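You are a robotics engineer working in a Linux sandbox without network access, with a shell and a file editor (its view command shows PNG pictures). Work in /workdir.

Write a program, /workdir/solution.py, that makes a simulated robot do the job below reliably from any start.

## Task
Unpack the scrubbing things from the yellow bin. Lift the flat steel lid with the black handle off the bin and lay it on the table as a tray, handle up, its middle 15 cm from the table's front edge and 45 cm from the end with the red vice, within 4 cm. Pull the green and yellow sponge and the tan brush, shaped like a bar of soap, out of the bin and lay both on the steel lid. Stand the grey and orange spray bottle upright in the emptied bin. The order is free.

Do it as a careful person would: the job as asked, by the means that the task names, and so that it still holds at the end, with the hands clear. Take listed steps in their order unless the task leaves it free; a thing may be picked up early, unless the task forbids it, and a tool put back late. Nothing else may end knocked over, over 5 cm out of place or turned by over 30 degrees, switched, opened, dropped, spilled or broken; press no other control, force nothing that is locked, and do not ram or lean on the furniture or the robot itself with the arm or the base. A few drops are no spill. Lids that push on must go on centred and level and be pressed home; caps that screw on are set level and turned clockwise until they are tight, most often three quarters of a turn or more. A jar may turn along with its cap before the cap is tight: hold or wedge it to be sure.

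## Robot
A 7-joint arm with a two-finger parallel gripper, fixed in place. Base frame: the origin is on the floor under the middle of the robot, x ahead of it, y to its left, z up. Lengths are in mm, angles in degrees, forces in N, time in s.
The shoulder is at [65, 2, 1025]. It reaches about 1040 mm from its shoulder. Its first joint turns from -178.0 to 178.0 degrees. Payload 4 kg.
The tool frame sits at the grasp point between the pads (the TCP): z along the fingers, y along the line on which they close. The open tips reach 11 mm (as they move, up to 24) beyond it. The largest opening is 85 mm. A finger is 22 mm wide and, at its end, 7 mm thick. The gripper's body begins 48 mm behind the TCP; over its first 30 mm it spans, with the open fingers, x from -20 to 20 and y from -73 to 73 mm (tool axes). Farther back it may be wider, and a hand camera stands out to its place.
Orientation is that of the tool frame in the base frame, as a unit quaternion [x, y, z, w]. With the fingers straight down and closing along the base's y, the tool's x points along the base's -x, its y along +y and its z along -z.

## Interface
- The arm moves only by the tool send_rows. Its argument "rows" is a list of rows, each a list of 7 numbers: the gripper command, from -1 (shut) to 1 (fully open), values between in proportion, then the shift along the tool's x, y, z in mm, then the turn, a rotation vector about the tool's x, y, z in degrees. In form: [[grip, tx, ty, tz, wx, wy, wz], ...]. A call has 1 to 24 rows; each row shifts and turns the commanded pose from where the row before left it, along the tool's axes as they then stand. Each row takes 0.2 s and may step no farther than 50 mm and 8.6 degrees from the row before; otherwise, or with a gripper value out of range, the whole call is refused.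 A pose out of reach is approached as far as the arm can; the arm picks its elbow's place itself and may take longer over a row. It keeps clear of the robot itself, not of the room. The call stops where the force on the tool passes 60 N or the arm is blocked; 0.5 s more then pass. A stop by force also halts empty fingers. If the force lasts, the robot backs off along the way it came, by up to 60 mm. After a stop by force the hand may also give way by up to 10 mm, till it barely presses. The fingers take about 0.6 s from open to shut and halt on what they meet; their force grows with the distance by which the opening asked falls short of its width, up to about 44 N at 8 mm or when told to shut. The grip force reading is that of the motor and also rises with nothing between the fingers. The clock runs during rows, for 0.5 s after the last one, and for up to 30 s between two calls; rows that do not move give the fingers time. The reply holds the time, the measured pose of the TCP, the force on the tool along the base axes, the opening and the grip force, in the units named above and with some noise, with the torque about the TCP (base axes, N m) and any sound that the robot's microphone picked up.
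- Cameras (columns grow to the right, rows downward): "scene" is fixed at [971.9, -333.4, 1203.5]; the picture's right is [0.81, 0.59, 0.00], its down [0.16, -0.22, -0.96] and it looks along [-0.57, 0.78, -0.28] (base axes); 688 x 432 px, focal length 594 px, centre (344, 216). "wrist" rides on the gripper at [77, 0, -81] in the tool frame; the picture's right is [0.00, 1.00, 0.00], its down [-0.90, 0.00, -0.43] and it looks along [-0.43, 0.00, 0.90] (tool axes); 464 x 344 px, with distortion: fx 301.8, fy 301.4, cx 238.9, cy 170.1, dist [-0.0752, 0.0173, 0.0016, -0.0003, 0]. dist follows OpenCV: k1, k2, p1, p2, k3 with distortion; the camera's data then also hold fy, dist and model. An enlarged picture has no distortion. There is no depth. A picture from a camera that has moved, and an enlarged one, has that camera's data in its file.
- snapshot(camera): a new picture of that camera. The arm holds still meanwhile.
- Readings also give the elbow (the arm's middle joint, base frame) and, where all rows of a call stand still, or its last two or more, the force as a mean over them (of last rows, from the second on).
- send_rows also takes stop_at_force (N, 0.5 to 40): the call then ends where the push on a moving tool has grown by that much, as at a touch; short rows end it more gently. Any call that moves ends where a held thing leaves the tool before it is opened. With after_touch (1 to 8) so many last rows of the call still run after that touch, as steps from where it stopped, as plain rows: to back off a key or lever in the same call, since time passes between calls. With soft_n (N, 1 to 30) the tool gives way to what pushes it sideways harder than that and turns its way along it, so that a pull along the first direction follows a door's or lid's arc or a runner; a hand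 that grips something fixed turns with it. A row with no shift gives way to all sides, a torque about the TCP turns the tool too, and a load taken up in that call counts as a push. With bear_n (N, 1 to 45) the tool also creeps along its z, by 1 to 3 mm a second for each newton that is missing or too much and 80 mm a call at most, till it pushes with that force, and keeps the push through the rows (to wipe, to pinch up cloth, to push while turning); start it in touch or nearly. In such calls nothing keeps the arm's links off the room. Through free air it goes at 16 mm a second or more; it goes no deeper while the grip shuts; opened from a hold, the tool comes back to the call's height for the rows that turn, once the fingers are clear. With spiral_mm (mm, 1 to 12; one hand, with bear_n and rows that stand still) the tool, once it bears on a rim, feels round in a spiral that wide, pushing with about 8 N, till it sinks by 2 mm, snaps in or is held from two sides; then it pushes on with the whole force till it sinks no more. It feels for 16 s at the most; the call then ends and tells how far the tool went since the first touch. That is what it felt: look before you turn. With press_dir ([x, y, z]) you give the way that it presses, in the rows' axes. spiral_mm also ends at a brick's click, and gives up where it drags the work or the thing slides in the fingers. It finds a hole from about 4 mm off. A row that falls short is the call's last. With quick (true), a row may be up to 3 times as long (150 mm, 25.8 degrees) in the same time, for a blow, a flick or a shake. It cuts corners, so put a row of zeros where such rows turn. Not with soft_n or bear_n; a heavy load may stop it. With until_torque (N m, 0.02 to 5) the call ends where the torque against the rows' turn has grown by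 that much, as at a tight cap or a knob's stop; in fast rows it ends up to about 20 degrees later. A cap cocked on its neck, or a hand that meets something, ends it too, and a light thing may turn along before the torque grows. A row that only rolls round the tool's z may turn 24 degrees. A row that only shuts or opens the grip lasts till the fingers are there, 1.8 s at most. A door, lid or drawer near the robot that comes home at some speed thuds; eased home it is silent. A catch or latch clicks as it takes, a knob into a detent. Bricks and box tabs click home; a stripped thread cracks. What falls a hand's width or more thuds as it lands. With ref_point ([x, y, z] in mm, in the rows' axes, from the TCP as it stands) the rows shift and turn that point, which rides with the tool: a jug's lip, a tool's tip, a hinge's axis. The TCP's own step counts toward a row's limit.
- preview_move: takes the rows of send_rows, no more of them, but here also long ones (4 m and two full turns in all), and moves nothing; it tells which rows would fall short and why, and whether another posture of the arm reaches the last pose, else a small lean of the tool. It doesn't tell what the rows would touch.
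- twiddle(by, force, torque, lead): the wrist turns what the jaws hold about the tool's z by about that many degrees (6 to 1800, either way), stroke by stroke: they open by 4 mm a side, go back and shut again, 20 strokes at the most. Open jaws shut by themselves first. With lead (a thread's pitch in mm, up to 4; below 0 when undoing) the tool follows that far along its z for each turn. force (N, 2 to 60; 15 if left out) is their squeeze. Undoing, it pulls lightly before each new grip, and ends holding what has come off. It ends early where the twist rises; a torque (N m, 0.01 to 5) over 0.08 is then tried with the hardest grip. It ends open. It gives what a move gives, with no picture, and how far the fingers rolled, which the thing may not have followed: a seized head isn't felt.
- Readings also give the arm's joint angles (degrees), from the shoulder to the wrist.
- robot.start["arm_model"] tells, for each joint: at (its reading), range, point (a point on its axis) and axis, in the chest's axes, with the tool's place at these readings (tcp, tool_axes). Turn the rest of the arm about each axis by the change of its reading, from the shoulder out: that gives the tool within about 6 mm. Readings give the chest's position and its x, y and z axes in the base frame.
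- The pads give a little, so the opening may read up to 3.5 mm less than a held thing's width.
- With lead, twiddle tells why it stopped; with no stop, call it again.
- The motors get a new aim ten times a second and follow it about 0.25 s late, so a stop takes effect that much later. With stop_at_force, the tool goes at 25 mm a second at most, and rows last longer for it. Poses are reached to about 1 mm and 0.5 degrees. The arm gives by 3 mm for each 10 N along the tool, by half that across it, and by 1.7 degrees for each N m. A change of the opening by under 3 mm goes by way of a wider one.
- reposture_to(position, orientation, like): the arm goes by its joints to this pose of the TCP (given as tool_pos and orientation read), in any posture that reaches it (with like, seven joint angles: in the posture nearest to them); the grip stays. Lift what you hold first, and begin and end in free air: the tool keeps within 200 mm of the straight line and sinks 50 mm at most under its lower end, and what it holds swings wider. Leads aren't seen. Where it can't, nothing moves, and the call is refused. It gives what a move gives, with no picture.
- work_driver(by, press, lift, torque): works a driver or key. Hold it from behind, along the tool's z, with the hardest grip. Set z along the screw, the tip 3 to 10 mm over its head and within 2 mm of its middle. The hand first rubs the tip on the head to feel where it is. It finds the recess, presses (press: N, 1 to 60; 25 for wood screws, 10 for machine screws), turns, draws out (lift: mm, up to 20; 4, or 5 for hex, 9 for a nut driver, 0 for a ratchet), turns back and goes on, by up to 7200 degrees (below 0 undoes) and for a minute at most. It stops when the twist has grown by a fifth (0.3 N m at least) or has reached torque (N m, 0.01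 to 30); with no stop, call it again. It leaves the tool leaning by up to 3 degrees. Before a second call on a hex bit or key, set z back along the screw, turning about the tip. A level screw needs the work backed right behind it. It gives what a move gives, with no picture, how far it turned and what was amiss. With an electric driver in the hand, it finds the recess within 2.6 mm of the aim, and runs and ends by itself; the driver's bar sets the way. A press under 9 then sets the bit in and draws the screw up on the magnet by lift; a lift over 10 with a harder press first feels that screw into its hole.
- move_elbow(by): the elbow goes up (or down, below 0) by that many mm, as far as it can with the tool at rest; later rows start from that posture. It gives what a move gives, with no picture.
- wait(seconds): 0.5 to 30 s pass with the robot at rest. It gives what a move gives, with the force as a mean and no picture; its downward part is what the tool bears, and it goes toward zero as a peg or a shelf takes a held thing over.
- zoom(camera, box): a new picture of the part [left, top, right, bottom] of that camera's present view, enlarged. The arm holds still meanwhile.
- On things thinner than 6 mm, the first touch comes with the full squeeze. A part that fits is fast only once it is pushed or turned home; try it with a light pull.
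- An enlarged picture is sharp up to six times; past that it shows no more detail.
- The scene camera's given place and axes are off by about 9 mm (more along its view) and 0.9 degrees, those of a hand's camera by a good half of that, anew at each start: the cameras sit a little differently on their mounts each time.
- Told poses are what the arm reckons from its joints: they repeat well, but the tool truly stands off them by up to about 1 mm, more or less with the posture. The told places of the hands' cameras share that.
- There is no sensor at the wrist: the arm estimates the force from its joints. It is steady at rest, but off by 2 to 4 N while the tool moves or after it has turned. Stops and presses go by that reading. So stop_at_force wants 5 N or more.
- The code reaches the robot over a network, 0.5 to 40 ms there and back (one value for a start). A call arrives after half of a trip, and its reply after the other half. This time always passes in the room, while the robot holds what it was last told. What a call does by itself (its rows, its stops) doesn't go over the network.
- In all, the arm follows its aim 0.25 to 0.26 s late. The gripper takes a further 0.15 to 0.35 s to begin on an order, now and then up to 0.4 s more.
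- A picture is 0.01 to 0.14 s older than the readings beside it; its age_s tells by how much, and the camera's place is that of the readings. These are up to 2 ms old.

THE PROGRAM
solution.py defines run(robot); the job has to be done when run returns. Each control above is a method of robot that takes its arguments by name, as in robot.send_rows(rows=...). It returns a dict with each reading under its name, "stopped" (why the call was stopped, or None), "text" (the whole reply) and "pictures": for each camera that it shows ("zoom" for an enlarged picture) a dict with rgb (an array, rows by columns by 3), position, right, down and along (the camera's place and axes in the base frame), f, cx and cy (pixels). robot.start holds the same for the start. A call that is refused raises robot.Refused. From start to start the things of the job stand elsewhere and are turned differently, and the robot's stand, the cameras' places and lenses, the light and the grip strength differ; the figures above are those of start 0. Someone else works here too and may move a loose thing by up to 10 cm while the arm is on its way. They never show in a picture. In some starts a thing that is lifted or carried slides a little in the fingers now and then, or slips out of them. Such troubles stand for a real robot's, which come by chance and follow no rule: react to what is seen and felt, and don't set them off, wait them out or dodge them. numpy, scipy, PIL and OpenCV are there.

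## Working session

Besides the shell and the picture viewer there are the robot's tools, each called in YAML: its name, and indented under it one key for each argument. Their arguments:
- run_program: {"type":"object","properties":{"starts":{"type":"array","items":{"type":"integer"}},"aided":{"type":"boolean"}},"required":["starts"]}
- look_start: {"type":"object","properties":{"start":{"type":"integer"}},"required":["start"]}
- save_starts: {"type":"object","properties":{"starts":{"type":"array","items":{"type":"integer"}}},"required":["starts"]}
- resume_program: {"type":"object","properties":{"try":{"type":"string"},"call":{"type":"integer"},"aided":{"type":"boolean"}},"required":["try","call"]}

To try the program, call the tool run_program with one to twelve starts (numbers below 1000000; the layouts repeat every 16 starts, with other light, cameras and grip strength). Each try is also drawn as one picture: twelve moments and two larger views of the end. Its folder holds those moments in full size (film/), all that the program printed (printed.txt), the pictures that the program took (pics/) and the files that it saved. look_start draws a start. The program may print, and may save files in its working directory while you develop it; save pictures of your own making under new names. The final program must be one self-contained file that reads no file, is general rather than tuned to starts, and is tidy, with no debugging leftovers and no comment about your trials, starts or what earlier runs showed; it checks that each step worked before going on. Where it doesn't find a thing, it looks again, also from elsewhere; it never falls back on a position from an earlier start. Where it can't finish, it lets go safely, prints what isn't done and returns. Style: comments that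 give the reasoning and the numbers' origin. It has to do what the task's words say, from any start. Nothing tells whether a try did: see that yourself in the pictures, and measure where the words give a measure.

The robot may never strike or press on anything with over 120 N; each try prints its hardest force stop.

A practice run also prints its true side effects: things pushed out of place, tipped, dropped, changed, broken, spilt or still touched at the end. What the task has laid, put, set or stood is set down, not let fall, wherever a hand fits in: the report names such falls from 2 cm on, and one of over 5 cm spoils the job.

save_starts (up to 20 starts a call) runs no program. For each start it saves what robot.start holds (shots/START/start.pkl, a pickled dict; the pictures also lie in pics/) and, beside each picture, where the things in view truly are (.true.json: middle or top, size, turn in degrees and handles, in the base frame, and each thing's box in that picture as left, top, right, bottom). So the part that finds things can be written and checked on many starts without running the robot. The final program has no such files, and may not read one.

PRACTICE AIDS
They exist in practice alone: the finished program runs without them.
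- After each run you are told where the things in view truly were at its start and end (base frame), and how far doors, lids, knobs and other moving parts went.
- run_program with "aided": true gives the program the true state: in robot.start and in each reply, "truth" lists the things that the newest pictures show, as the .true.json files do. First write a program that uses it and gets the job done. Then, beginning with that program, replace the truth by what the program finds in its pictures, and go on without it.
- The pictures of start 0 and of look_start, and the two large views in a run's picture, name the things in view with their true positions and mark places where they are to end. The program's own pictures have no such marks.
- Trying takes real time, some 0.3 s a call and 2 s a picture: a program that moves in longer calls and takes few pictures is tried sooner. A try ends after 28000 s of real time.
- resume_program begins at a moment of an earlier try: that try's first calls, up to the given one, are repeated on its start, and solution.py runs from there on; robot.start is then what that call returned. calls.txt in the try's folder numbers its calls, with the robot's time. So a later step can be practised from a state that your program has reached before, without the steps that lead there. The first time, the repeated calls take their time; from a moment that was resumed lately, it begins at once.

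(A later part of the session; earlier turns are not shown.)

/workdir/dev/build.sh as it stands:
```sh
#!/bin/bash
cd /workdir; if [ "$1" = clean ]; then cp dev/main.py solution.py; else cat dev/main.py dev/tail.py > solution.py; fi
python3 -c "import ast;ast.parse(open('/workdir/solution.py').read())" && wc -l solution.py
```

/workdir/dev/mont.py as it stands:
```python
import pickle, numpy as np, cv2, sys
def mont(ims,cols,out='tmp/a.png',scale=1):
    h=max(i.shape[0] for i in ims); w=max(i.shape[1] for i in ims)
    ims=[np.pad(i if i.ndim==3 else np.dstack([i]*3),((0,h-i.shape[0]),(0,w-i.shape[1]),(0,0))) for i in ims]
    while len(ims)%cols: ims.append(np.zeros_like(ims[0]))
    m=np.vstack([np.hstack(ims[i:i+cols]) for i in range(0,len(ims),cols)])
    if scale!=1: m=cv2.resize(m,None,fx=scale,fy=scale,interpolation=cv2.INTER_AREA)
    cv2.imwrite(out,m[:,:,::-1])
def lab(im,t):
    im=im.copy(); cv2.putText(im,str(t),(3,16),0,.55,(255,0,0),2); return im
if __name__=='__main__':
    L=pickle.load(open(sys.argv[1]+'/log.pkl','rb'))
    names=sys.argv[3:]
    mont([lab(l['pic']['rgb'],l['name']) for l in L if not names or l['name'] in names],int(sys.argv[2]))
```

```bash
cd /workdir && sed -n 420,760p dev/main.py
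```

```text
    Returns the length over which that is seen, and the offset.  Offsets are 3 mm apart, and span
    lists the places along the line, 20 mm apart.
    """
    grid = to_world(Place(origin, TABLE, normal), np.stack(np.broadcast_arrays(offsets[:, None], span, 0), -1))
    seen = sum(picture.sample(picture.free, grid) for picture in pictures)
    wood = sum(picture.sample(picture.free * picture.colour('wood'), grid) for picture in pictures)
    wood /= np.maximum(seen, 0.01)
    steps = np.zeros(len(offsets))
    for k in range(1, 7):
        both = (seen[2 * k:] > 0.5) & (seen[:-2 * k] > 0.5)
        steps[k:-k] += ((wood[2 * k:] - wood[:-2 * k]) * both).sum(1) * 20 / 12
    return steps.max(), offsets[steps.argmax()]


# ---------------------------------------------------------------- moving

class Arm:
    """Straight moves of the tool, and what the arm can reach."""

    def __init__(self, robot):
        self.robot, self.state, self.grip = robot, robot.start, 1.0
        self.shoulder = np.array([60., 0., 1025.])

    @property
    def opening(self):
        return self.state['gripper_width']

    @property
    def pose(self):
        axes = Rotation.from_quat(self.state['orientation']).as_matrix()
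        yaw, roll, lean = Rotation.from_matrix(axes * (1, -1, -1)).as_euler('ZXY', degrees=True)
        return Pose(np.array(self.state['tool_pos'], float), yaw, -lean, roll)

    def azimuth(self, point):
        return bearing(point[:2] - self.shoulder[:2])

    def reaches(self, pose):
        """The wrist's centre is 310 behind the TCP, and the links to it are 421 and 314 long.

        The limits keep the elbow bent, the wrist's bend under 112 and its roll off its stops.
        """
        fingers = tool_axes(pose)[:, 2]
        line = pose.p - 310 * fingers - self.shoulder
        span = np.linalg.norm(line)
        if not (300 < span < 722 and -130 < wrap(pose.yaw - self.azimuth(pose.p)) < 150):
            return False
        slope = np.arcsin(line[2] / span) - np.arccos((span ** 2 + 314 ** 2 - 421 ** 2) / (2 * span * 314))
        forearm = np.r_[heading(bearing(line)) * np.cos(slope), np.sin(slope)]
        return forearm @ fingers > np.cos(np.radians(112))

    def between(self, a, b, shares):
        """Poses on the line from a to b.  The hand turns the way that does not wind up the wrist."""
        at_a, at_b = self.azimuth(a.p), self.azimuth(b.p)
        turn = wrap(at_b - at_a) + wrap(b.yaw - at_b) - wrap(a.yaw - at_a)
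        return [Pose(a.p + s * (b.p - a.p), a.yaw + s * turn, a.lean + s * (b.lean - a.lean),
                     a.roll + s * (b.roll - a.roll)) for s in shares]

    def send(self, rows, **options):
        self.state = self.robot.send_rows(rows=np.array(rows, float).tolist(), **options)
        return self.state['stopped']

    def move(self, goal, speed=200, **options):
        """Go straight to the goal at that many mm/s.  Returns why it stopped short, or None."""
        last = self.pose
        turn = np.linalg.norm(np.subtract(self.between(last, goal, [1])[0][1:], last[1:]))
        # A row takes 0.2 s and may turn by 8.6 degrees.  Longer moves ease in and out.
        count = int(np.ceil(max(distance(goal.p, last.p) / (0.2 * speed), turn / min(8, speed / 22), 0.1)))
        steps = np.array([1.] * count if options or count < 2 else [0.3, 0.7] + [1.] * (count - 1) + [0.7, 0.3])
        rows = []
        for pose in self.between(last, goal, np.cumsum(steps) / steps.sum()):
            back = tool_axes(last).T
            rows.append([self.grip, *back @ (pose.p - last.p),
                         *Rotation.from_matrix(back @ tool_axes(pose)).as_rotvec(degrees=True)])
            last = pose
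        for first in range(0, len(rows), 24):
            stopped = self.send(rows[first:first + 24], **options)
            if stopped:
                return stopped
        return None

    def go(self, goal, speed=200):
        """A move on which nothing should be met or lost."""
        stopped = self.move(goal, speed)
        if stopped:
            raise Setback(stopped)

    def feel(self, goal, force):
        """Creep to the goal.  Returns how far short of it the hand was held up.

        The force reading wanders by up to 4 N, so a touch counts only if a second try gets no farther.
        """
        short = np.inf
        while self.move(goal, 22, stop_at_force=force):
            short, before = distance(goal.p, self.pose.p), short
            if short > before - 3:
                return short
        return 0

    def open_to(self, opening):
        """The fingers start up to 0.75 s late, so wait till they have come to rest."""
        self.grip = np.clip(opening / 42.5 - 1, -1, 1)
        for _ in range(4):
            before = self.opening
            self.send([[self.grip, 0, 0, 0, 0, 0, 0]] * 3)
            if abs(self.opening - opening) < 1.5 or abs(self.opening - before) < 0.5:
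                break


# ---------------------------------------------------------------- the job

class Job:
    def __init__(self, robot):
        self.robot, self.arm = robot, Arm(robot)
        self.cast, self.mount = np.ones(3), np.zeros(6)
        self.at = {}          # where each thing was last seen or left
        self.fixtures = []    # further obstacles
        self.goal = None      # the lid's place on the table
        self.load = np.zeros((0, 3))  # points of the held thing, in tool axes
        self.undone = ['lid', 'brush', 'sponge', 'bottle']

    # ---- getting about

    def obstacles(self, *but):
        return self.fixtures + [block for name, place in self.at.items() if name not in but
                                for block in columns(name, place)]

    def lifted(self, pose, z):
        """The pose brought up to height z, and drawn in toward the shoulder till it is in reach."""
        inward = -np.r_[heading(self.arm.azimuth(pose.p)), 0]
        high = raised(pose, max(0, z - pose.p[2]))
        poses = (high._replace(p=high.p + k * inward) for k in range(0, 300, 10))
        return next((q for q in poses if self.arm.reaches(q)), high)

    def travel(self, goal, speed=200):
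        """Go by the lowest route that keeps 30 mm from everything, or no less than its ends do."""
        arm, start = self.arm, self.arm.pose
        skin = np.vstack([hand_points(arm.opening), self.load])
        # The odds and ends on the table are under 70 mm high; the bottle may be anywhere till it is seen.
        blocks = self.obstacles() + [Block(np.zeros(2), 0, 4e3, 4e3, TABLE + (70 if 'bottle' in self.at else 230))]
        needed = np.minimum(30, np.minimum(*(clearances(on_tool(end, skin), blocks) for end in (start, goal))) - 2)
        routes = [[goal]]
        for z in max(start.p[2], goal.p[2]) + np.arange(0, 300, 30):
            up, over = self.lifted(start, z), self.lifted(goal, z)
            routes.append([up, over, goal])

        def shortfall(route):
            way = [q for a, b in zip([start] + route, route) for q in arm.between(a, b, np.linspace(0, 1, 20))]
            return max(0, (needed - clearances(np.array([on_tool(q, skin) for q in way]), blocks)).max())

        for pose in min(routes, key=shortfall):
            now = arm.pose
            if distance(pose.p, now.p) > 3 or abs(wrap(np.subtract(pose[1:], now[1:]))).max() > 1:
                arm.go(pose, speed)

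    def viewpoint(self, target, away, slant=0, turn=0):
        """A pose from which the camera sees the target from that far, slanting off the vertical.

        The camera sits at (77, 0, -81).  The middle of its view above the fingers is 18 degrees off their line.
        """
        azimuth, skin, blocks = self.arm.azimuth(target), hand_points(85), self.obstacles()
        sight = np.r_[-heading(18)[1], 0, heading(18)[0]]
        options = product(range(0, 50, 5), (0, 30, 60, 90), (1, 0.6, 0), (0, 60))
        for extra, inward, share, farther in sorted(options, key=lambda o: o[0] + o[1] / 8 - 40 * o[2] + o[3] / 4):
            pose = Pose(np.zeros(3), azimuth + turn * share, 18 + slant + extra)
            camera = on_tool(pose, (away + farther) * sight + (77, 0, -81))
            pose = pose._replace(p=target - camera - np.r_[inward * heading(azimuth), 0])
            if self.arm.reaches(pose) and clearances(on_tool(pose, skin), blocks).min() > 25:
                return pose
        return None

    # ---- looking

    def picture(self, shot=None, pose=None):
        shot, pose = shot or self.robot.snapshot(camera='wrist')['pictures']['wrist'], pose or self.arm.pose
        picture = Picture(shot, self.cast, self.mount)
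        for solid in finger_solids(self.arm.opening) + [self.load] * bool(len(self.load)):
            picture.hide(on_tool(pose, solid))
        return picture

    def look(self, xy, z, *views):
        """Pictures of a point, one for each (distance, slant, turn) that is in reach."""
        pictures = []
        for view in views:
            pose = self.viewpoint(np.r_[xy, z], *view)
            if pose:
                self.travel(pose)
                if self.arm.grip < 1:
                    self.arm.open_to(85)
                pictures.append(self.picture())
        return pictures

    def sweep(self, azimuths):
        """Overviews from 600 mm above the table, each some 70 degrees wide.  They also give the colour cast."""
        shots = []
        for azimuth in azimuths:
            self.travel(Pose(np.r_[self.arm.shoulder[:2] + 380 * heading(azimuth), TABLE + 490], azimuth, 48))
            shots.append((self.robot.snapshot(camera='wrist')['pictures']['wrist'], self.arm.pose))
        if self.goal is None:
            self.cast = colour_cast([shot for shot, _ in shots])
        return [self.picture(shot, pose) for shot, pose in shots]

    def host(self, name):
        """The bin or the lid, if the thing is believed to be in or on it."""
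        for other in ('bin', 'lid'):
            if name != other and name != 'bin' and other in self.at:
                if inset(np.r_[self.at[name].xy, 0], other, self.at[other]) > 0:
                    return other
        return None

    def spot(self, name, pictures):
        """Take the thing's place from the pictures, if they show it."""
        if name == 'lid':
            score, place = best_first(locate(name, pictures, z, self.at.get(name)) for z in (TABLE + RIM, TABLE))[0]
        else:
            score, place = locate(name, pictures, TABLE + 2 * (name != 'bin'), self.at.get(name))
        if score < THINGS[name].sure:
            return False
        self.at[name] = place
        if name not in ('lid', 'bin'):
            self.at[name] = place._replace(z=TABLE + {'bin': FLOOR, 'lid': 3, None: 0}[self.host(name)])
        return True

    def close_look(self, name, xy):
        if name == 'bottle':  # from above, its head hides the rest
            return self.look(xy, TABLE + 170, (330, 35, 35), (330, 35, -35))
        return self.look(xy, TABLE + 70, (400,))

    def find(self, name):
        """Look at the thing from close by; if it has gone, round about and then over the whole table."""
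        def searches():
            xy = self.at[self.host(name) if name in ('brush', 'sponge') and self.host(name) else name].xy
            yield xy, self.close_look(name, xy)
            for point in [self.at[other].xy for other in (name, 'bin', 'lid') if other in self.at]:
                for view in ((520, 0, 0), (450, 25, 50), (450, 25, -50)):
                    yield None, self.look(point, TABLE + 70, view)
            for azimuth in self.arm.azimuth(xy) + np.array([0, -30, -60, 30, 60]):
                yield None, self.sweep([azimuth])

        for aim, pictures in searches():
            if self.spot(name, pictures):
                if aim is None or distance(aim, self.at[name].xy) > 90:
                    pictures = self.close_look(name, self.at[name].xy)
                    if not self.spot(name, pictures):
                        continue
                if name in ('brush', 'sponge') and self.host(name) == 'bin':
                    for other in {'bin', 'brush', 'sponge'} - {name}:
                        self.spot(other, pictures)
                return
        raise Setback(f'the {name} is not to be seen')

    def still_there(self, name):
        """From the hand's present place, check that the thing has not been moved."""
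        picture, thing, believed = self.picture(), THINGS[name], self.at[name]
        if name in ('brush', 'sponge') and self.host(name) == 'bin':
            picture.hide_outside(self.at['bin'])
        _, in_view, whole = picture.outline_match(thing, believed, 6)
        if in_view < 0.25 * whole:  # too little shows to tell; the guarded move and the grip will
            return
        score, place = settle(thing, believed, [picture], (4, 2, 1))
        x, y, _ = abs(to_local(believed, np.r_[place.xy, 0]))
        if score < 0.15 or x > 14 or y > 7 or abs(place.yaw - believed.yaw) > 9:
            raise Setback(f'the {name} is no longer where it was seen')

    # ---- the survey

    def survey(self):
        scene = self.robot.start['pictures']['scene']
        hints = [xy for area, xy in Picture(scene, colour_cast([scene])).blobs('yellow', TABLE + 55) if area > 4000]
        middle = self.arm.azimuth(hints[0] if hints else self.arm.pose.p)
        self.travel(self.lifted(self.arm.pose, TABLE + 420))
        self.arm.open_to(85)
        overviews = self.sweep(middle + np.arange(-66, 67, 33))
        hints += [xy for picture in overviews for area, xy in picture.blobs('yellow', TABLE + 55) if area > 1500]
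        views = self.find_lid(hints[:6] + [picture.on_level(picture.lens[:2, 2], TABLE)[0, :2] for picture in overviews])
        for picture in overviews:
            picture.remount(self.mount)
        self.measure_table(overviews + views)
        self.at['bottle'] = best_first(locate('bottle', [picture], TABLE) for picture in overviews)[0][1] or self.at['bin']
        self.find('bottle')

    def find_lid(self, hints):
        """Find the lid on the bin, and calibrate the wrist camera on it.  Returns the pictures used for that."""
        for xy in hints:
            if self.spot('lid', self.look(xy, TABLE + RIM, (450,))):
                lid = self.at['lid']
                # Opposite turns give the sideways error, two distances part shift from tilt, a slant gives depth.
                views = self.look(lid.xy, lid.z, (340, 0, 100), (280,), (380, 28), (340, 0, -100))
                support, place, mount = fit_plate(views, lid, calibrate=True)
                if support > THINGS['lid'].sure:
                    self.mount, self.at['lid'] = mount, place
                    self.at['bin'] = place._replace(z=TABLE)
                    return views
        raise Setback('the lid is not to be seen')

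    def front_edge(self, pictures, normals):
        """The edge between the robot and the bin: the length seen, and a place on it that heads into the table."""
        lid, offsets, span = self.at['lid'].xy, np.arange(-450., 0, 3), np.arange(-1000, 1001, 20)
        length, offset, normal = max((*table_edge(pictures, lid, a, offsets, span), a) for a in normals)
        return length, Place(lid + offset * heading(normal), TABLE, normal)

    def measure_table(self, pictures):
        """Find the front edge, the vice and the end beside it, and from them the lid's goal."""
        azimuth = self.arm.azimuth(self.at['lid'].xy)
        for again in range(3):
            length, front = self.front_edge(pictures, azimuth + np.arange(-75, 76, 2.5))
            reds = [blob for picture in pictures for blob in picture.blobs('red', TABLE + 55) if blob[0] > 4000]
            if length > 400 and reds:
                vice = best_first(reds)[0][1]
                self.fixtures = [Block(vice, front.yaw, 300, 240, TABLE + 150)]
                along = to_local(front, np.r_[vice, 0])[1]
                side = np.sign(along)
                for back, view in ((FROM_END - 50, (450,)), (0, (620 - 60 * again, 28))):
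                    pictures += self.look(to_world(front, (200, along - side * back, 0))[:2], TABLE, view)
                # From before the table its front face shows too, and makes the edge seem 15 mm nearer.
                above = [picture for picture in pictures if to_local(front, picture.p)[0] > 20]
                length, front = self.front_edge(above or pictures, front.yaw + np.arange(-3, 3.1, 0.25))
                # The end is square to the front edge, and within 250 mm of the vice.
                depth, offset = table_edge(pictures, to_world(front, (300, along, 0))[:2], front.yaw - 90 * side,
                                           np.arange(-250., 250, 3), np.arange(-280, 281, 20))
                if length > 300 and depth > 120:
                    goal = to_world(front, (FROM_FRONT, along - side * (offset + FROM_END), 0))[:2]
                    self.goal = Place(goal, TABLE, front.yaw + 90)
                    return
            pictures += self.sweep(np.clip(azimuth + np.array([-85, -45, 45, 85]) + 12 * again, -140, 140))
        raise Setback('the edges of the table are not to be seen')

    # ---- planning

    def roomiest(self, options, opening, blocks, rise):
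        """Of (cost, pose, ...) options, those in reach, as (cost, clearance, pose, ...) with the best first.

        Coming within 10 mm of a block adds to the cost.
        """
        skin, out = hand_points(opening), []
        for cost, pose, *rest in options:
            if self.arm.reaches(pose) and self.arm.reaches(raised(pose, rise)):
                room = clearances(on_tool(pose, skin), blocks)
                out.append((cost + (np.maximum(0, 10 - room) ** 2).sum() / 4, room.min(), pose, *rest))
        return sorted(out, key=lambda option: option[0])
```

```bash
cd /workdir && sed -n 760,1100p dev/main.py
```

```text
    def rise(self, name, place):
        """How far above its grasp the hand comes and goes: the thing's foot then clears what is round it."""
        by_bin = inset(np.r_[place.xy, 0], 'bin', self.at['bin']) > -30 and place.z < TABLE + RIM
        return RIM + (50 if name == 'bottle' else 25) if by_bin else 60 if name == 'bottle' or place.z > TABLE + 50 else 100

    def grasps(self, name, place):
        """The ways to take the thing from above, across its width."""
        _, width, height = THINGS[name].size
        if name == 'lid':  # the pads' middle on the handle's bar, the tips 6 mm off the plate
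            options = [(abs(lean) / 5, Pose(to_world(place, (0, 0, 33)), place.yaw + flip, lean))
                       for flip, lean in product((0, 180), range(-20, 21, 5))]
        elif name == 'bottle':  # the head's flat sides over the neck, clear of the trigger, the tips just above the collar
            options = [(abs(lean) / 5 + abs(twist), Pose(to_world(place, (0, 0, 209)), place.yaw + flip + twist, lean))
                       for flip, lean, twist in product((0, 180), range(-45, 46, 5), range(-30, 31, 10))]
        else:  # the hand barely fits the bin, so it may lean, roll and grip off the middle or less deep
            options = []
            for flip, lean, roll, x, deep in product((0, 180), (-20, -10, -5, 0, 5, 10, 15, 20), range(-12, 13, 4),
                                                     (-20, -10, -5, 0, 5, 10, 20), (15, 20)):
                pose = Pose(to_world(place, (x, 0, height - deep)), place.yaw + flip, lean, roll)
                options.append((abs(lean) / 5 + abs(roll) / 2 + x * x / 20 + 20 - deep,
                                pose._replace(p=on_tool(pose, np.array([0, 0, -tip_reach(width)])))))
        return self.roomiest(options, GRIPS[name].open, self.obstacles(name), self.rise(name, place))

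    def berths(self, name, yaw):
        """The places where the thing may end, as (cost, place)."""
        if name == 'lid':  # lengthwise along the edge if it fits; up to 20 mm of the 40 allowed may go to clear the bin
            return [(abs(x) / 2 + 10 * (turn % 180 > 0), Place(to_world(self.goal, (x, 0, 0))[:2], TABLE, self.goal.yaw + turn))
                    for turn, x in product(range(0, 360, 90), range(-20, 21, 5))]
        if name == 'bottle':
            box = self.at['bin']
            return [(abs(wrap(box.yaw + turn - yaw)) / 40 + 3 * (turn % 90 > 0), Place(box.xy, TABLE + FLOOR, box.yaw + turn))
                    for turn in range(0, 360, 30)]
        lid, out = self.at['lid'], []
        for turn, x, y in product(range(0, 360, 90), range(-90, 91, 15), (-52, -40, -25, 0, 25, 40, 52)):
            place = Place(to_world(lid, (x, y, 0))[:2], lid.z + 3, lid.yaw + turn)
            margin = inset(footprint(name, place), 'lid', lid)
            if margin > 5:  # the brush goes beside the handle, which leaves both ends for the sponge
                out.append((max(0, 14 - margin) ** 2 / 4 + abs(wrap(place.yaw - yaw)) / 90
                            + abs(x) / 5 * (name == 'brush'), place))
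        return out

    def set_downs(self, name, place, grasp):
        """The poses from which a thing, taken at that place with that grasp, can be let go where it belongs."""
        hold = to_local(place, grasp.p)
        options = []
        for cost, berth in self.berths(name, place.yaw):
            blocks = [block for block in self.obstacles(name) if block.top > berth.z + 1]
            room = clearances(footprint(name, berth), blocks).min()
            if room > 4:  # the thing aligns with the pads, so a roll is taken out again
                options.append((cost + max(0, 18 - room) ** 2 / 4,
                                Pose(to_world(berth, hold), grasp.yaw + berth.yaw - place.yaw, grasp.lean), berth))
        if not options:
            return []
        blocks = [block for block in self.obstacles(name) if block.top > TABLE + FLOOR + 1]
        ranked = self.roomiest(options, GRIPS[name].open, blocks, self.rise(name, options[0][2]))
        return [(pose, berth) for _, room, pose, berth in ranked if room > 1]

    # ---- handling

    def drag_clear(self, name):
        """Slide the brush or the sponge, with the shut fingertips on its back, to where the hand fits round it."""
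        arm, place, blocks = self.arm, self.at[name], self.obstacles(name)
        tall = [block for block in blocks if block.top > place.z + 1]
        ends = []
        for turn, length in product(range(0, 360, 45), (15, 30, 45)):
            end = place._replace(xy=place.xy + length * heading(self.at['bin'].yaw + turn))
            way = [footprint(name, place._replace(xy=xy)) for xy in np.linspace(place.xy, end.xy, 6)]
            # The ledge is far above the floor, so the thing may start under it.
            if clearances(np.array(way), tall).min() >= min(0, clearances(way[0], tall).min()) - 2:
                ends += [(cost + length / 5, end) for cost, *_ in self.grasps(name, end)[:1]]
        if not ends:
            raise Setback(f'there is no room to slide the {name}')
        shift = np.r_[min(ends, key=lambda end: end[0])[1].xy - place.xy, 0]
        options = []
        for turn, lean, roll in product(range(0, 360, 90), (-10, 0, 10), range(-20, 21, 5)):
            pose = Pose(np.zeros(3), self.at['bin'].yaw + turn, lean, roll)
            tips = on_tool(pose, prism(-11, 11, 14, 24, 24))
            pose = pose._replace(p=to_world(place, (0, 0, THINGS[name].size[2])) - np.r_[tips.mean(0)[:2], tips[:, 2].min()])
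            options.append(((abs(lean) + abs(roll)) / 5, pose))
        # A block moved back by the shift stands to the start of the stroke as the block does to its end.
        ranked = self.roomiest(options, 0, blocks + [b._replace(xy=b.xy - shift[:2]) for b in blocks], 150)
        if not ranked or ranked[0][1] < 0:
            raise Setback(f'the hand cannot get at the {name}')
        touch = ranked[0][2]
        self.travel(raised(touch, 130))
        arm.open_to(0)
        if arm.feel(raised(touch, 10), 8):
            raise Setback(f'the hand met something above the {name}')
        # 5 mm into the sponge is about 3 N, too little to take the bin along; the hard brush stops the hand.
        depth = 1 if arm.move(raised(touch, -5), 15, stop_at_force=5) else 0
        touch = touch._replace(p=np.r_[touch.p[:2], arm.pose.p[2] - depth])
        arm.go(touch, 15)
        arm.go(touch._replace(p=touch.p + shift), 25)
        self.at[name] = place._replace(xy=place.xy + shift[:2])

    def holds(self, name):
        return GRIPS[name].least < self.arm.opening < GRIPS[name].most and self.arm.state['finger_force'] > 1.5

    def take(self, name, grasp):
        """Come down round the thing, looking twice on the way, and grip it."""
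        arm = self.arm
        self.travel(raised(grasp, self.rise(name, self.at[name])))
        arm.open_to(GRIPS[name].open)
        for height in (38, 0):  # at 38 mm the tips are just above the thing
            self.still_there(name)
            if arm.feel(raised(grasp, height), 8) > 4:
                raise Setback(f'the hand met something above the {name}')
        arm.open_to(GRIPS[name].shut)
        if not self.holds(name):
            raise Setback(f'the fingers did not close on the {name}')

    def set_down(self, name, pose, berth):
        """Lower the thing till it bears, which is early if it has slid in the fingers, and let go."""
        short = self.arm.feel(raised(pose, -8), 6) - 8
        if not self.holds(name):
            raise Setback(f'the {name} left the fingers')
        if short > (45 if name == 'bottle' else 30):
            return False
        self.at[name] = berth
        return True

    def carry(self, name, place, grasp):
        arm, rise = self.arm, self.rise(name, place)
        # Under the bin's ledge, draw the thing 8 mm clear of it on the way up.
        ledge = to_local(self.at['bin'], footprint(name, place))[:, 0].min() + 93
        out = np.r_[max(0, -ledge) * heading(self.at['bin'].yaw), 0] * (place.z == TABLE + FLOOR)
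        for height in (40, rise):
            arm.go(grasp._replace(p=grasp.p + out + height * UP), 70)
        for _ in range(3):
            if not self.holds(name):
                raise Setback(f'the {name} left the fingers')
            choices = self.set_downs(name, place, grasp)
            if not choices:
                break
            pose, berth = choices[0]
            above = raised(pose, self.rise(name, berth))
            self.travel(above, 130)
            if name != 'lid' and self.target_moved('bin' if name == 'bottle' else 'lid'):
                continue
            if self.set_down(name, pose, berth):
                return
            arm.go(above, 70)
        self.travel(raised(grasp._replace(p=grasp.p + out), rise), 130)
        self.set_down(name, grasp._replace(p=grasp.p + out, roll=0), place)
        raise Setback(f'there was no room to set the {name} down, so it was put back')

    def target_moved(self, name):
        """Look past the held thing at the bin or the lid."""
        believed = self.at[name]
        if self.spot(name, [self.picture()]) and distance(self.at[name].xy, believed.xy) > 12:
            return True
        self.at[name] = believed
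        return False

    def transfer(self, name):
        """Take a thing to where it belongs.  Whatever happens, the hand ends empty and clear."""
        arm, place = self.arm, self.at[name]
        riders = {other: self.at[other] for other in ('brush', 'sponge')
                  if name == 'lid' and other in self.at and self.host(other) == 'lid'}
        grasps = self.grasps(name, place)
        for other in riders:
            del self.at[other]
        grasp = next((pose for _, room, pose in grasps[:30] if room > 1 and self.set_downs(name, place, pose)), None)
        try:
            if grasp:
                self.take(name, grasp)
                # Clear the way for it as it would hang after a slide of 20 mm.
                solid = to_world(place, np.vstack([points for _, points in THINGS[name].parts]))
                self.load = (np.vstack([footprint(name, place) - 20 * UP, solid]) - grasp.p) @ tool_axes(grasp)
                del self.at[name]
                self.carry(name, place, grasp)
            elif name in ('brush', 'sponge'):
                self.drag_clear(name)
            else:
                raise Setback(f'there is no way to take the {name} to its place')
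        finally:
            self.load = np.zeros((0, 3))
            self.at.setdefault(name, place._replace(xy=arm.pose.p[:2]))
            for other, rider in riders.items():
                self.at[other] = rider._replace(xy=self.at['lid'].xy)
            if grasp:
                arm.open_to(GRIPS[name].open)
            # Straight up, till the tips are 30 mm above the bottle, or above the bin's rim.
            top = TABLE + (230 if name == 'bottle' else RIM + 30 * (name == 'lid')) + 50
            arm.move(raised(arm.pose, max(0, top - arm.pose.p[2])), 100)

    # ---- the rounds

    def in_place(self, name):
        """Look whether the thing is where the task wants it."""
        if name == 'bottle':
            self.find('bin')
        self.find(name)
        place = self.at[name]
        if name == 'lid':
            return place.z == TABLE and distance(place.xy, self.goal.xy) < 28
        if name == 'bottle':
            return self.host(name) == 'bin'
        return self.host(name) == 'lid' and inset(footprint(name, place), 'lid', self.at['lid']) > -3

    def work(self):
        self.survey()
        for name in ('brush', 'sponge'):
            self.at[name] = self.at['bin']._replace(z=TABLE + FLOOR)
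        tries = Counter()
        while True:
            self.undone = ['lid', 'brush', 'sponge', 'bottle']
            while self.undone and self.in_place(self.undone[0]):
                self.undone.pop(0)
            if not self.undone:
                return
            name = self.undone[0]
            tries[name] += 1
            if tries[name] > 7:
                raise Setback(f'the {name} would not go to its place')
            try:
                self.transfer(name)
            except Setback as why:
                print(f'Looking again: {why}.')


def run(robot):
    job = Job(robot)
    try:
        job.work()
        print('Done: the lid is on the table with the brush and the sponge on it, and the bottle stands in the bin.')
    except (Setback, robot.Refused) as why:
        print(f'Stopped: {why}. Not done or not checked: {", ".join(job.undone)}.')
```

```bash
cd /workdir && dev/build.sh && cat dev/sh.py && cat tmp/g.py
```

```text
1038 solution.py
import pickle,sys
sys.path.insert(0,'/workdir/dev')
from mont import *
L=pickle.load(open(sys.argv[1]+'/log.pkl','rb'))['log']
idx=[int(a) for a in sys.argv[3:]] or range(len(L))
c=int(sys.argv[2])
mont([lab(L[i]['pic']['rgb'],'%d %s'%(i,L[i]['who'][-28:])) for i in idx],c,scale=min(1,1800/(464*c)))
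import sys,pickle,time; sys.path.insert(0,'dev')
from main import *
np.set_printoptions(precision=1,suppress=True,linewidth=200)
class R: start=pickle.load(open('shots/0/start.pkl','rb'))
j=Job(R)
for xy,yaw,goal in (((478,400),-56,(226,693)),((307,456),-137,(155,622)),((524,394),137,(226,622)),((407,494),-36,(261,658)),((378,322),32,(261,728))):
  b=Place(np.array(xy,float),760,yaw); j.at={'bin':b,'lid':Place(np.array(goal,float),760,135)}
  j.at['sponge']=Place(to_world(b,(45,0,0))[:2],764,yaw+90); j.at['brush']=Place(to_world(b,(-57,0,0))[:2],764,yaw)
  for n in ('brush','sponge'):
    s=j.at[n]; t0=time.time()
    c,room,p=j.grasps(n,s)[0]; d=j.set_downs(n,s,p)
    print(n,round(c,1),round(room,1),to_local(s,p.p),p[1:],clearances(on_tool(p,hand_points(GRIPS[n].open)),j.obstacles(n))[:6],d and (to_local(j.at['lid'],np.r_[d[0][1].xy,760]),wrap(d[0][1].yaw-135)),round(time.time()-t0,1))
    if d: j.at[n]=d[0][1]
for r in ('011_start0','011_start8'):
    D=pickle.load(open(f'runs/{r}/log.pkl','rb')); L=D['log']; c=colour_cast([l['pic'] for l in L[:5]])
    t=np.array(L[5]['truth']['bath lid']['centre'][:2]); g=np.array([[(*(t+(-200-k,200+k)),760) for k in range(0,100,5)]],float)
    v=np.median(Picture(L[3]['pic'],np.ones(3)).sample(cv2.blur(L[3]['pic']['rgb'],(5,5)),g)[0],0)
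    print(np.round(D['cast'],3).tolist(),np.round(c,3).tolist(),np.round(v/v[1],3).tolist())
```

run_program:
  starts: [0,8,4,1]
  aided: true

```text
start 0: the program ran to its end; ended at 293 s after 145 calls; force stops 0; side effects: none; picture: runs/012_start0/film.png
truly, at the start (base frame, mm): bath lid middle [469.0, 413.0, 901.0], turned -56.0 degrees; sponge middle [503.0, 363.0, 780.0]; parts brush middle [447.0, 446.0, 781.0], turned -56.0 degrees; degreaser spray middle [779.0, 207.0, 872.0], turned 163.0 degrees
truly, at the end (base frame, mm): bath lid middle [224.0, 694.0, 776.0], turned 135.0 degrees; sponge middle [303.0, 649.0, 782.0]; parts brush middle [186.0, 659.0, 783.0], turned -46.0 degrees; degreaser spray middle [487.0, 406.0, 876.0], turned -147.0 degrees; degreaser spray trigger middle [513.0, 423.0, 944.0], turned to -0.0 degrees (shut 0.0, open 20.0); parts bin middle [478.0, 400.0, 822.0], turned 34.0 degrees
truly, parts that move: degreaser spray trigger turns from 0 (shut) to 20 (open) degrees: -0 at the start, -0 to -0 on the way, -0 at the end; hollow-ended pulley turns from 0 (shut) to 360 (open) degrees: 0 at the start, 0 to 0 on the way, 0 at the end; pinion turns from 0 (shut) to 360 (open) degrees: -0 at the start, -0 to -0 on the way, -0 at the end; motor bell turns from 0 (shut) to 360 (open) degrees: 0.1 at the start, 0.1 to 0.1 on the way, 0.1 at the end; large flanged pulley turns from 0 (shut) to 360 (open) degrees: 0 at the start, 0 to 0 on the way, 0 at the end; vice jaw slides from 0 (shut) to 80 (open) mm: 0 at the start, 0 to 0 on the way, 0 at the end; tester power key slides from 0 (shut) to 2 (open) mm: -0 at the start, -0 to -0 on the way, -0 at the end; pinion turns from 0 (shut) to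 360 (open) degrees: -0 at the start, -0 to -0 on the way, -0 at the end
Done: the lid is on the table with the brush and the sponge on it, and the bottle stands in the bin.
GOAL Place(xy=array([224.5, 691.5]), z=760, yaw=np.float64(134.9231045662764)) true [226. 693.]

start 8: the program ran to its end; ended at 323 s after 158 calls; force stops 0; side effects: none; picture: runs/012_start8/film.png
truly, at the start (base frame, mm): bath lid middle [509.0, 270.0, 901.0], turned -34.0 degrees; sponge middle [558.0, 236.0, 780.0]; parts brush middle [476.0, 292.0, 781.0], turned -34.0 degrees; degreaser spray middle [814.0, 70.0, 872.0], turned 161.0 degrees; parts bin middle [521.0, 261.0, 822.0], turned 56.0 degrees
truly, at the end (base frame, mm): bath lid middle [223.0, 623.0, 776.0], turned -45.0 degrees; table front strip top [516.0, 304.0, 760.0], turned -45.0 degrees; sponge middle [302.0, 578.0, 782.0]; parts brush middle [186.0, 584.0, 783.0], turned -45.0 degrees; degreaser spray middle [529.0, 258.0, 876.0], turned 145.0 degrees; degreaser spray trigger middle [554.0, 241.0, 944.0], turned to -0.0 degrees (shut 0.0, open 20.0); parts bin middle [521.0, 261.0, 822.0], turned 56.0 degrees
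truly, parts that move: degreaser spray trigger turns from 0 (shut) to 20 (open) degrees: -0 at the start, -0 to -0 on the way, -0 at the end; pinion turns from 0 (shut) to 360 (open) degrees: -0 at the start, -0 to -0 on the way, -0 at the end; hollow-ended pulley turns from 0 (shut) to 360 (open) degrees: 0 at the start, 0 to 0 on the way, 0 at the end; pinion turns from 0 (shut) to 360 (open) degrees: -0 at the start, -0 to -0 on the way, -0 at the end; pinion turns from 0 (shut) to 360 (open) degrees: -0 at the start, -0 to -0 on the way, -0 at the end; motor bell turns from 0 (shut) to 360 (open) degrees: 0.1 at the start, 0.1 to 0.1 on the way, 0.1 at the end; large flanged pulley turns from 0 (shut) to 360 (open) degrees: 0 at the start, 0 to 0 on the way, 0 at the end; vice jaw slides from 0 (shut) to 80 (open) mm: 0 at the start, 0 to 0 on the way, 0 at the end
Looking again: the sponge is no longer where it was seen.
Done: the lid is on the table with the brush and the sponge on it, and the bottle stands in the bin.
GOAL Place(xy=array([223.9, 622.3]), z=760, yaw=np.float64(134.83938787414985)) true [226. 622.]

start 4: the program ran to its end; ended at 288 s after 139 calls; force stops 0; side effects: none; picture: runs/012_start4/film.png
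truly, at the start (base frame, mm): bath lid middle [512.0, 428.0, 901.0], turned -124.0 degrees; table front strip top [551.0, 340.0, 760.0], turned -45.0 degrees; sponge middle [479.0, 378.0, 780.0]; parts brush middle [535.0, 461.0, 781.0], turned -124.0 degrees; degreaser spray middle [711.0, 265.0, 872.0], turned -146.0 degrees
truly, at the end (base frame, mm): bath lid middle [261.0, 664.0, 776.0], turned -45.0 degrees; table front strip top [551.0, 340.0, 760.0], turned -45.0 degrees; sponge middle [333.0, 654.0, 782.0]; parts brush middle [226.0, 628.0, 783.0], turned -45.0 degrees; degreaser spray middle [510.0, 422.0, 876.0], turned -124.0 degrees; motor bin top [504.0, 415.0, 764.0], turned -34.0 degrees; degreaser spray trigger middle [527.0, 448.0, 944.0], turned to -0.0 degrees (shut 0.0, open 20.0); parts bin middle [504.0, 415.0, 822.0], turned -34.0 degrees; phase wire middle [556.0, 600.0, 767.0]; phase wire middle [553.0, 603.0, 766.0]; phase wire middle [549.0, 606.0, 765.0]; brushed motor middle [604.0, 561.0, 779.0], turned 136.0 degrees
truly, parts that move: degreaser spray trigger turns from 0 (shut) to 20 (open) degrees: -0 at the start, -0 to -0 on the way, -0 at the end; hollow-ended pulley turns from 0 (shut) to 360 (open) degrees: 0 at the start, 0 to 0 on the way, 0 at the end; pinion turns from 0 (shut) to 360 (open) degrees: -0 at the start, -0 to -0 on the way, -0 at the end; motor bell turns from 0 (shut) to 360 (open) degrees: 0.1 at the start, 0.1 to 0.1 on the way, 0.1 at the end; large flanged pulley turns from 0 (shut) to 360 (open) degrees: 0 at the start, 0 to 0 on the way, 0 at the end; vice jaw slides from 0 (shut) to 80 (open) mm: 0 at the start, 0 to 0 on the way, 0 at the end; pinion turns from 0 (shut) to 360 (open) degrees: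 -0 at the start, -0 to -0 on the way, -0 at the end; pinion turns from 0 (shut) to 360 (open) degrees: -0 at the start, -0 to -0 on the way, -0 at the end
Done: the lid is on the table with the brush and the sponge on it, and the bottle stands in the bin.
GOAL Place(xy=array([260.6, 663.6]), z=760, yaw=np.float64(134.9457879530492)) true [261. 658.]

start 1: the program ran to its end; ended at 75 s after 47 calls; force stops 0; side effects: none; picture: runs/012_start1/film.png
truly, at the start (base frame, mm): bath lid middle [318.0, 466.0, 901.0], turned -137.0 degrees; table front strip top [445.0, 304.0, 760.0], turned -45.0 degrees; degreaser spray middle [562.0, 306.0, 872.0], turned 11.0 degrees; degreaser spray trigger middle [532.0, 300.0, 940.0], turned to -0.0 degrees (shut 0.0, open 20.0); parts bin middle [307.0, 456.0, 822.0], turned -47.0 degrees; hollow-ended pulley middle [593.0, 451.0, 790.0], turned to 0.0 degrees (shut 0.0, open 360.0); brushed motor middle [498.0, 525.0, 779.0], turned 136.0 degrees; five-way motor plug middle [585.0, 421.0, 764.0], turned 32.0 degrees; motor lead middle [609.0, 405.0, 766.0]; ferrite-lead round stepper motor middle [594.0, 452.0, 770.0], turned -46.0 degrees; pinion middle [652.0, 399.0, 790.0], turned to -0.0 degrees (shut 0.0, open 360.0)
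truly, at the end (base frame, mm): bath lid middle [318.0, 466.0, 901.0], turned -137.0 degrees; table front strip top [445.0, 304.0, 760.0], turned -45.0 degrees; sponge middle [274.0, 426.0, 780.0]; degreaser spray middle [562.0, 306.0, 872.0], turned 11.0 degrees
truly, parts that move: degreaser spray trigger turns from 0 (shut) to 20 (open) degrees: -0 at the start, -0 to -0 on the way, -0 at the end; hollow-ended pulley turns from 0 (shut) to 360 (open) degrees: 0 at the start, 0 to 0 on the way, 0 at the end; pinion turns from 0 (shut) to 360 (open) degrees: -0 at the start, -0 to -0 on the way, -0 at the end; large flanged pulley turns from 0 (shut) to 360 (open) degrees: 0 at the start, 0 to 0 on the way, 0 at the end; brass gear turns from 0 (shut) to 360 (open) degrees: 0 at the start, 0 to 0 on the way, 0 at the end; motor bell turns from 0 (shut) to 360 (open) degrees: 0.1 at the start, 0.1 to 0.1 on the way, 0.1 at the end
Stopped: the edges of the table are not to be seen. Not done or not checked: lid, brush, sponge, bottle.
GOAL None true None
```

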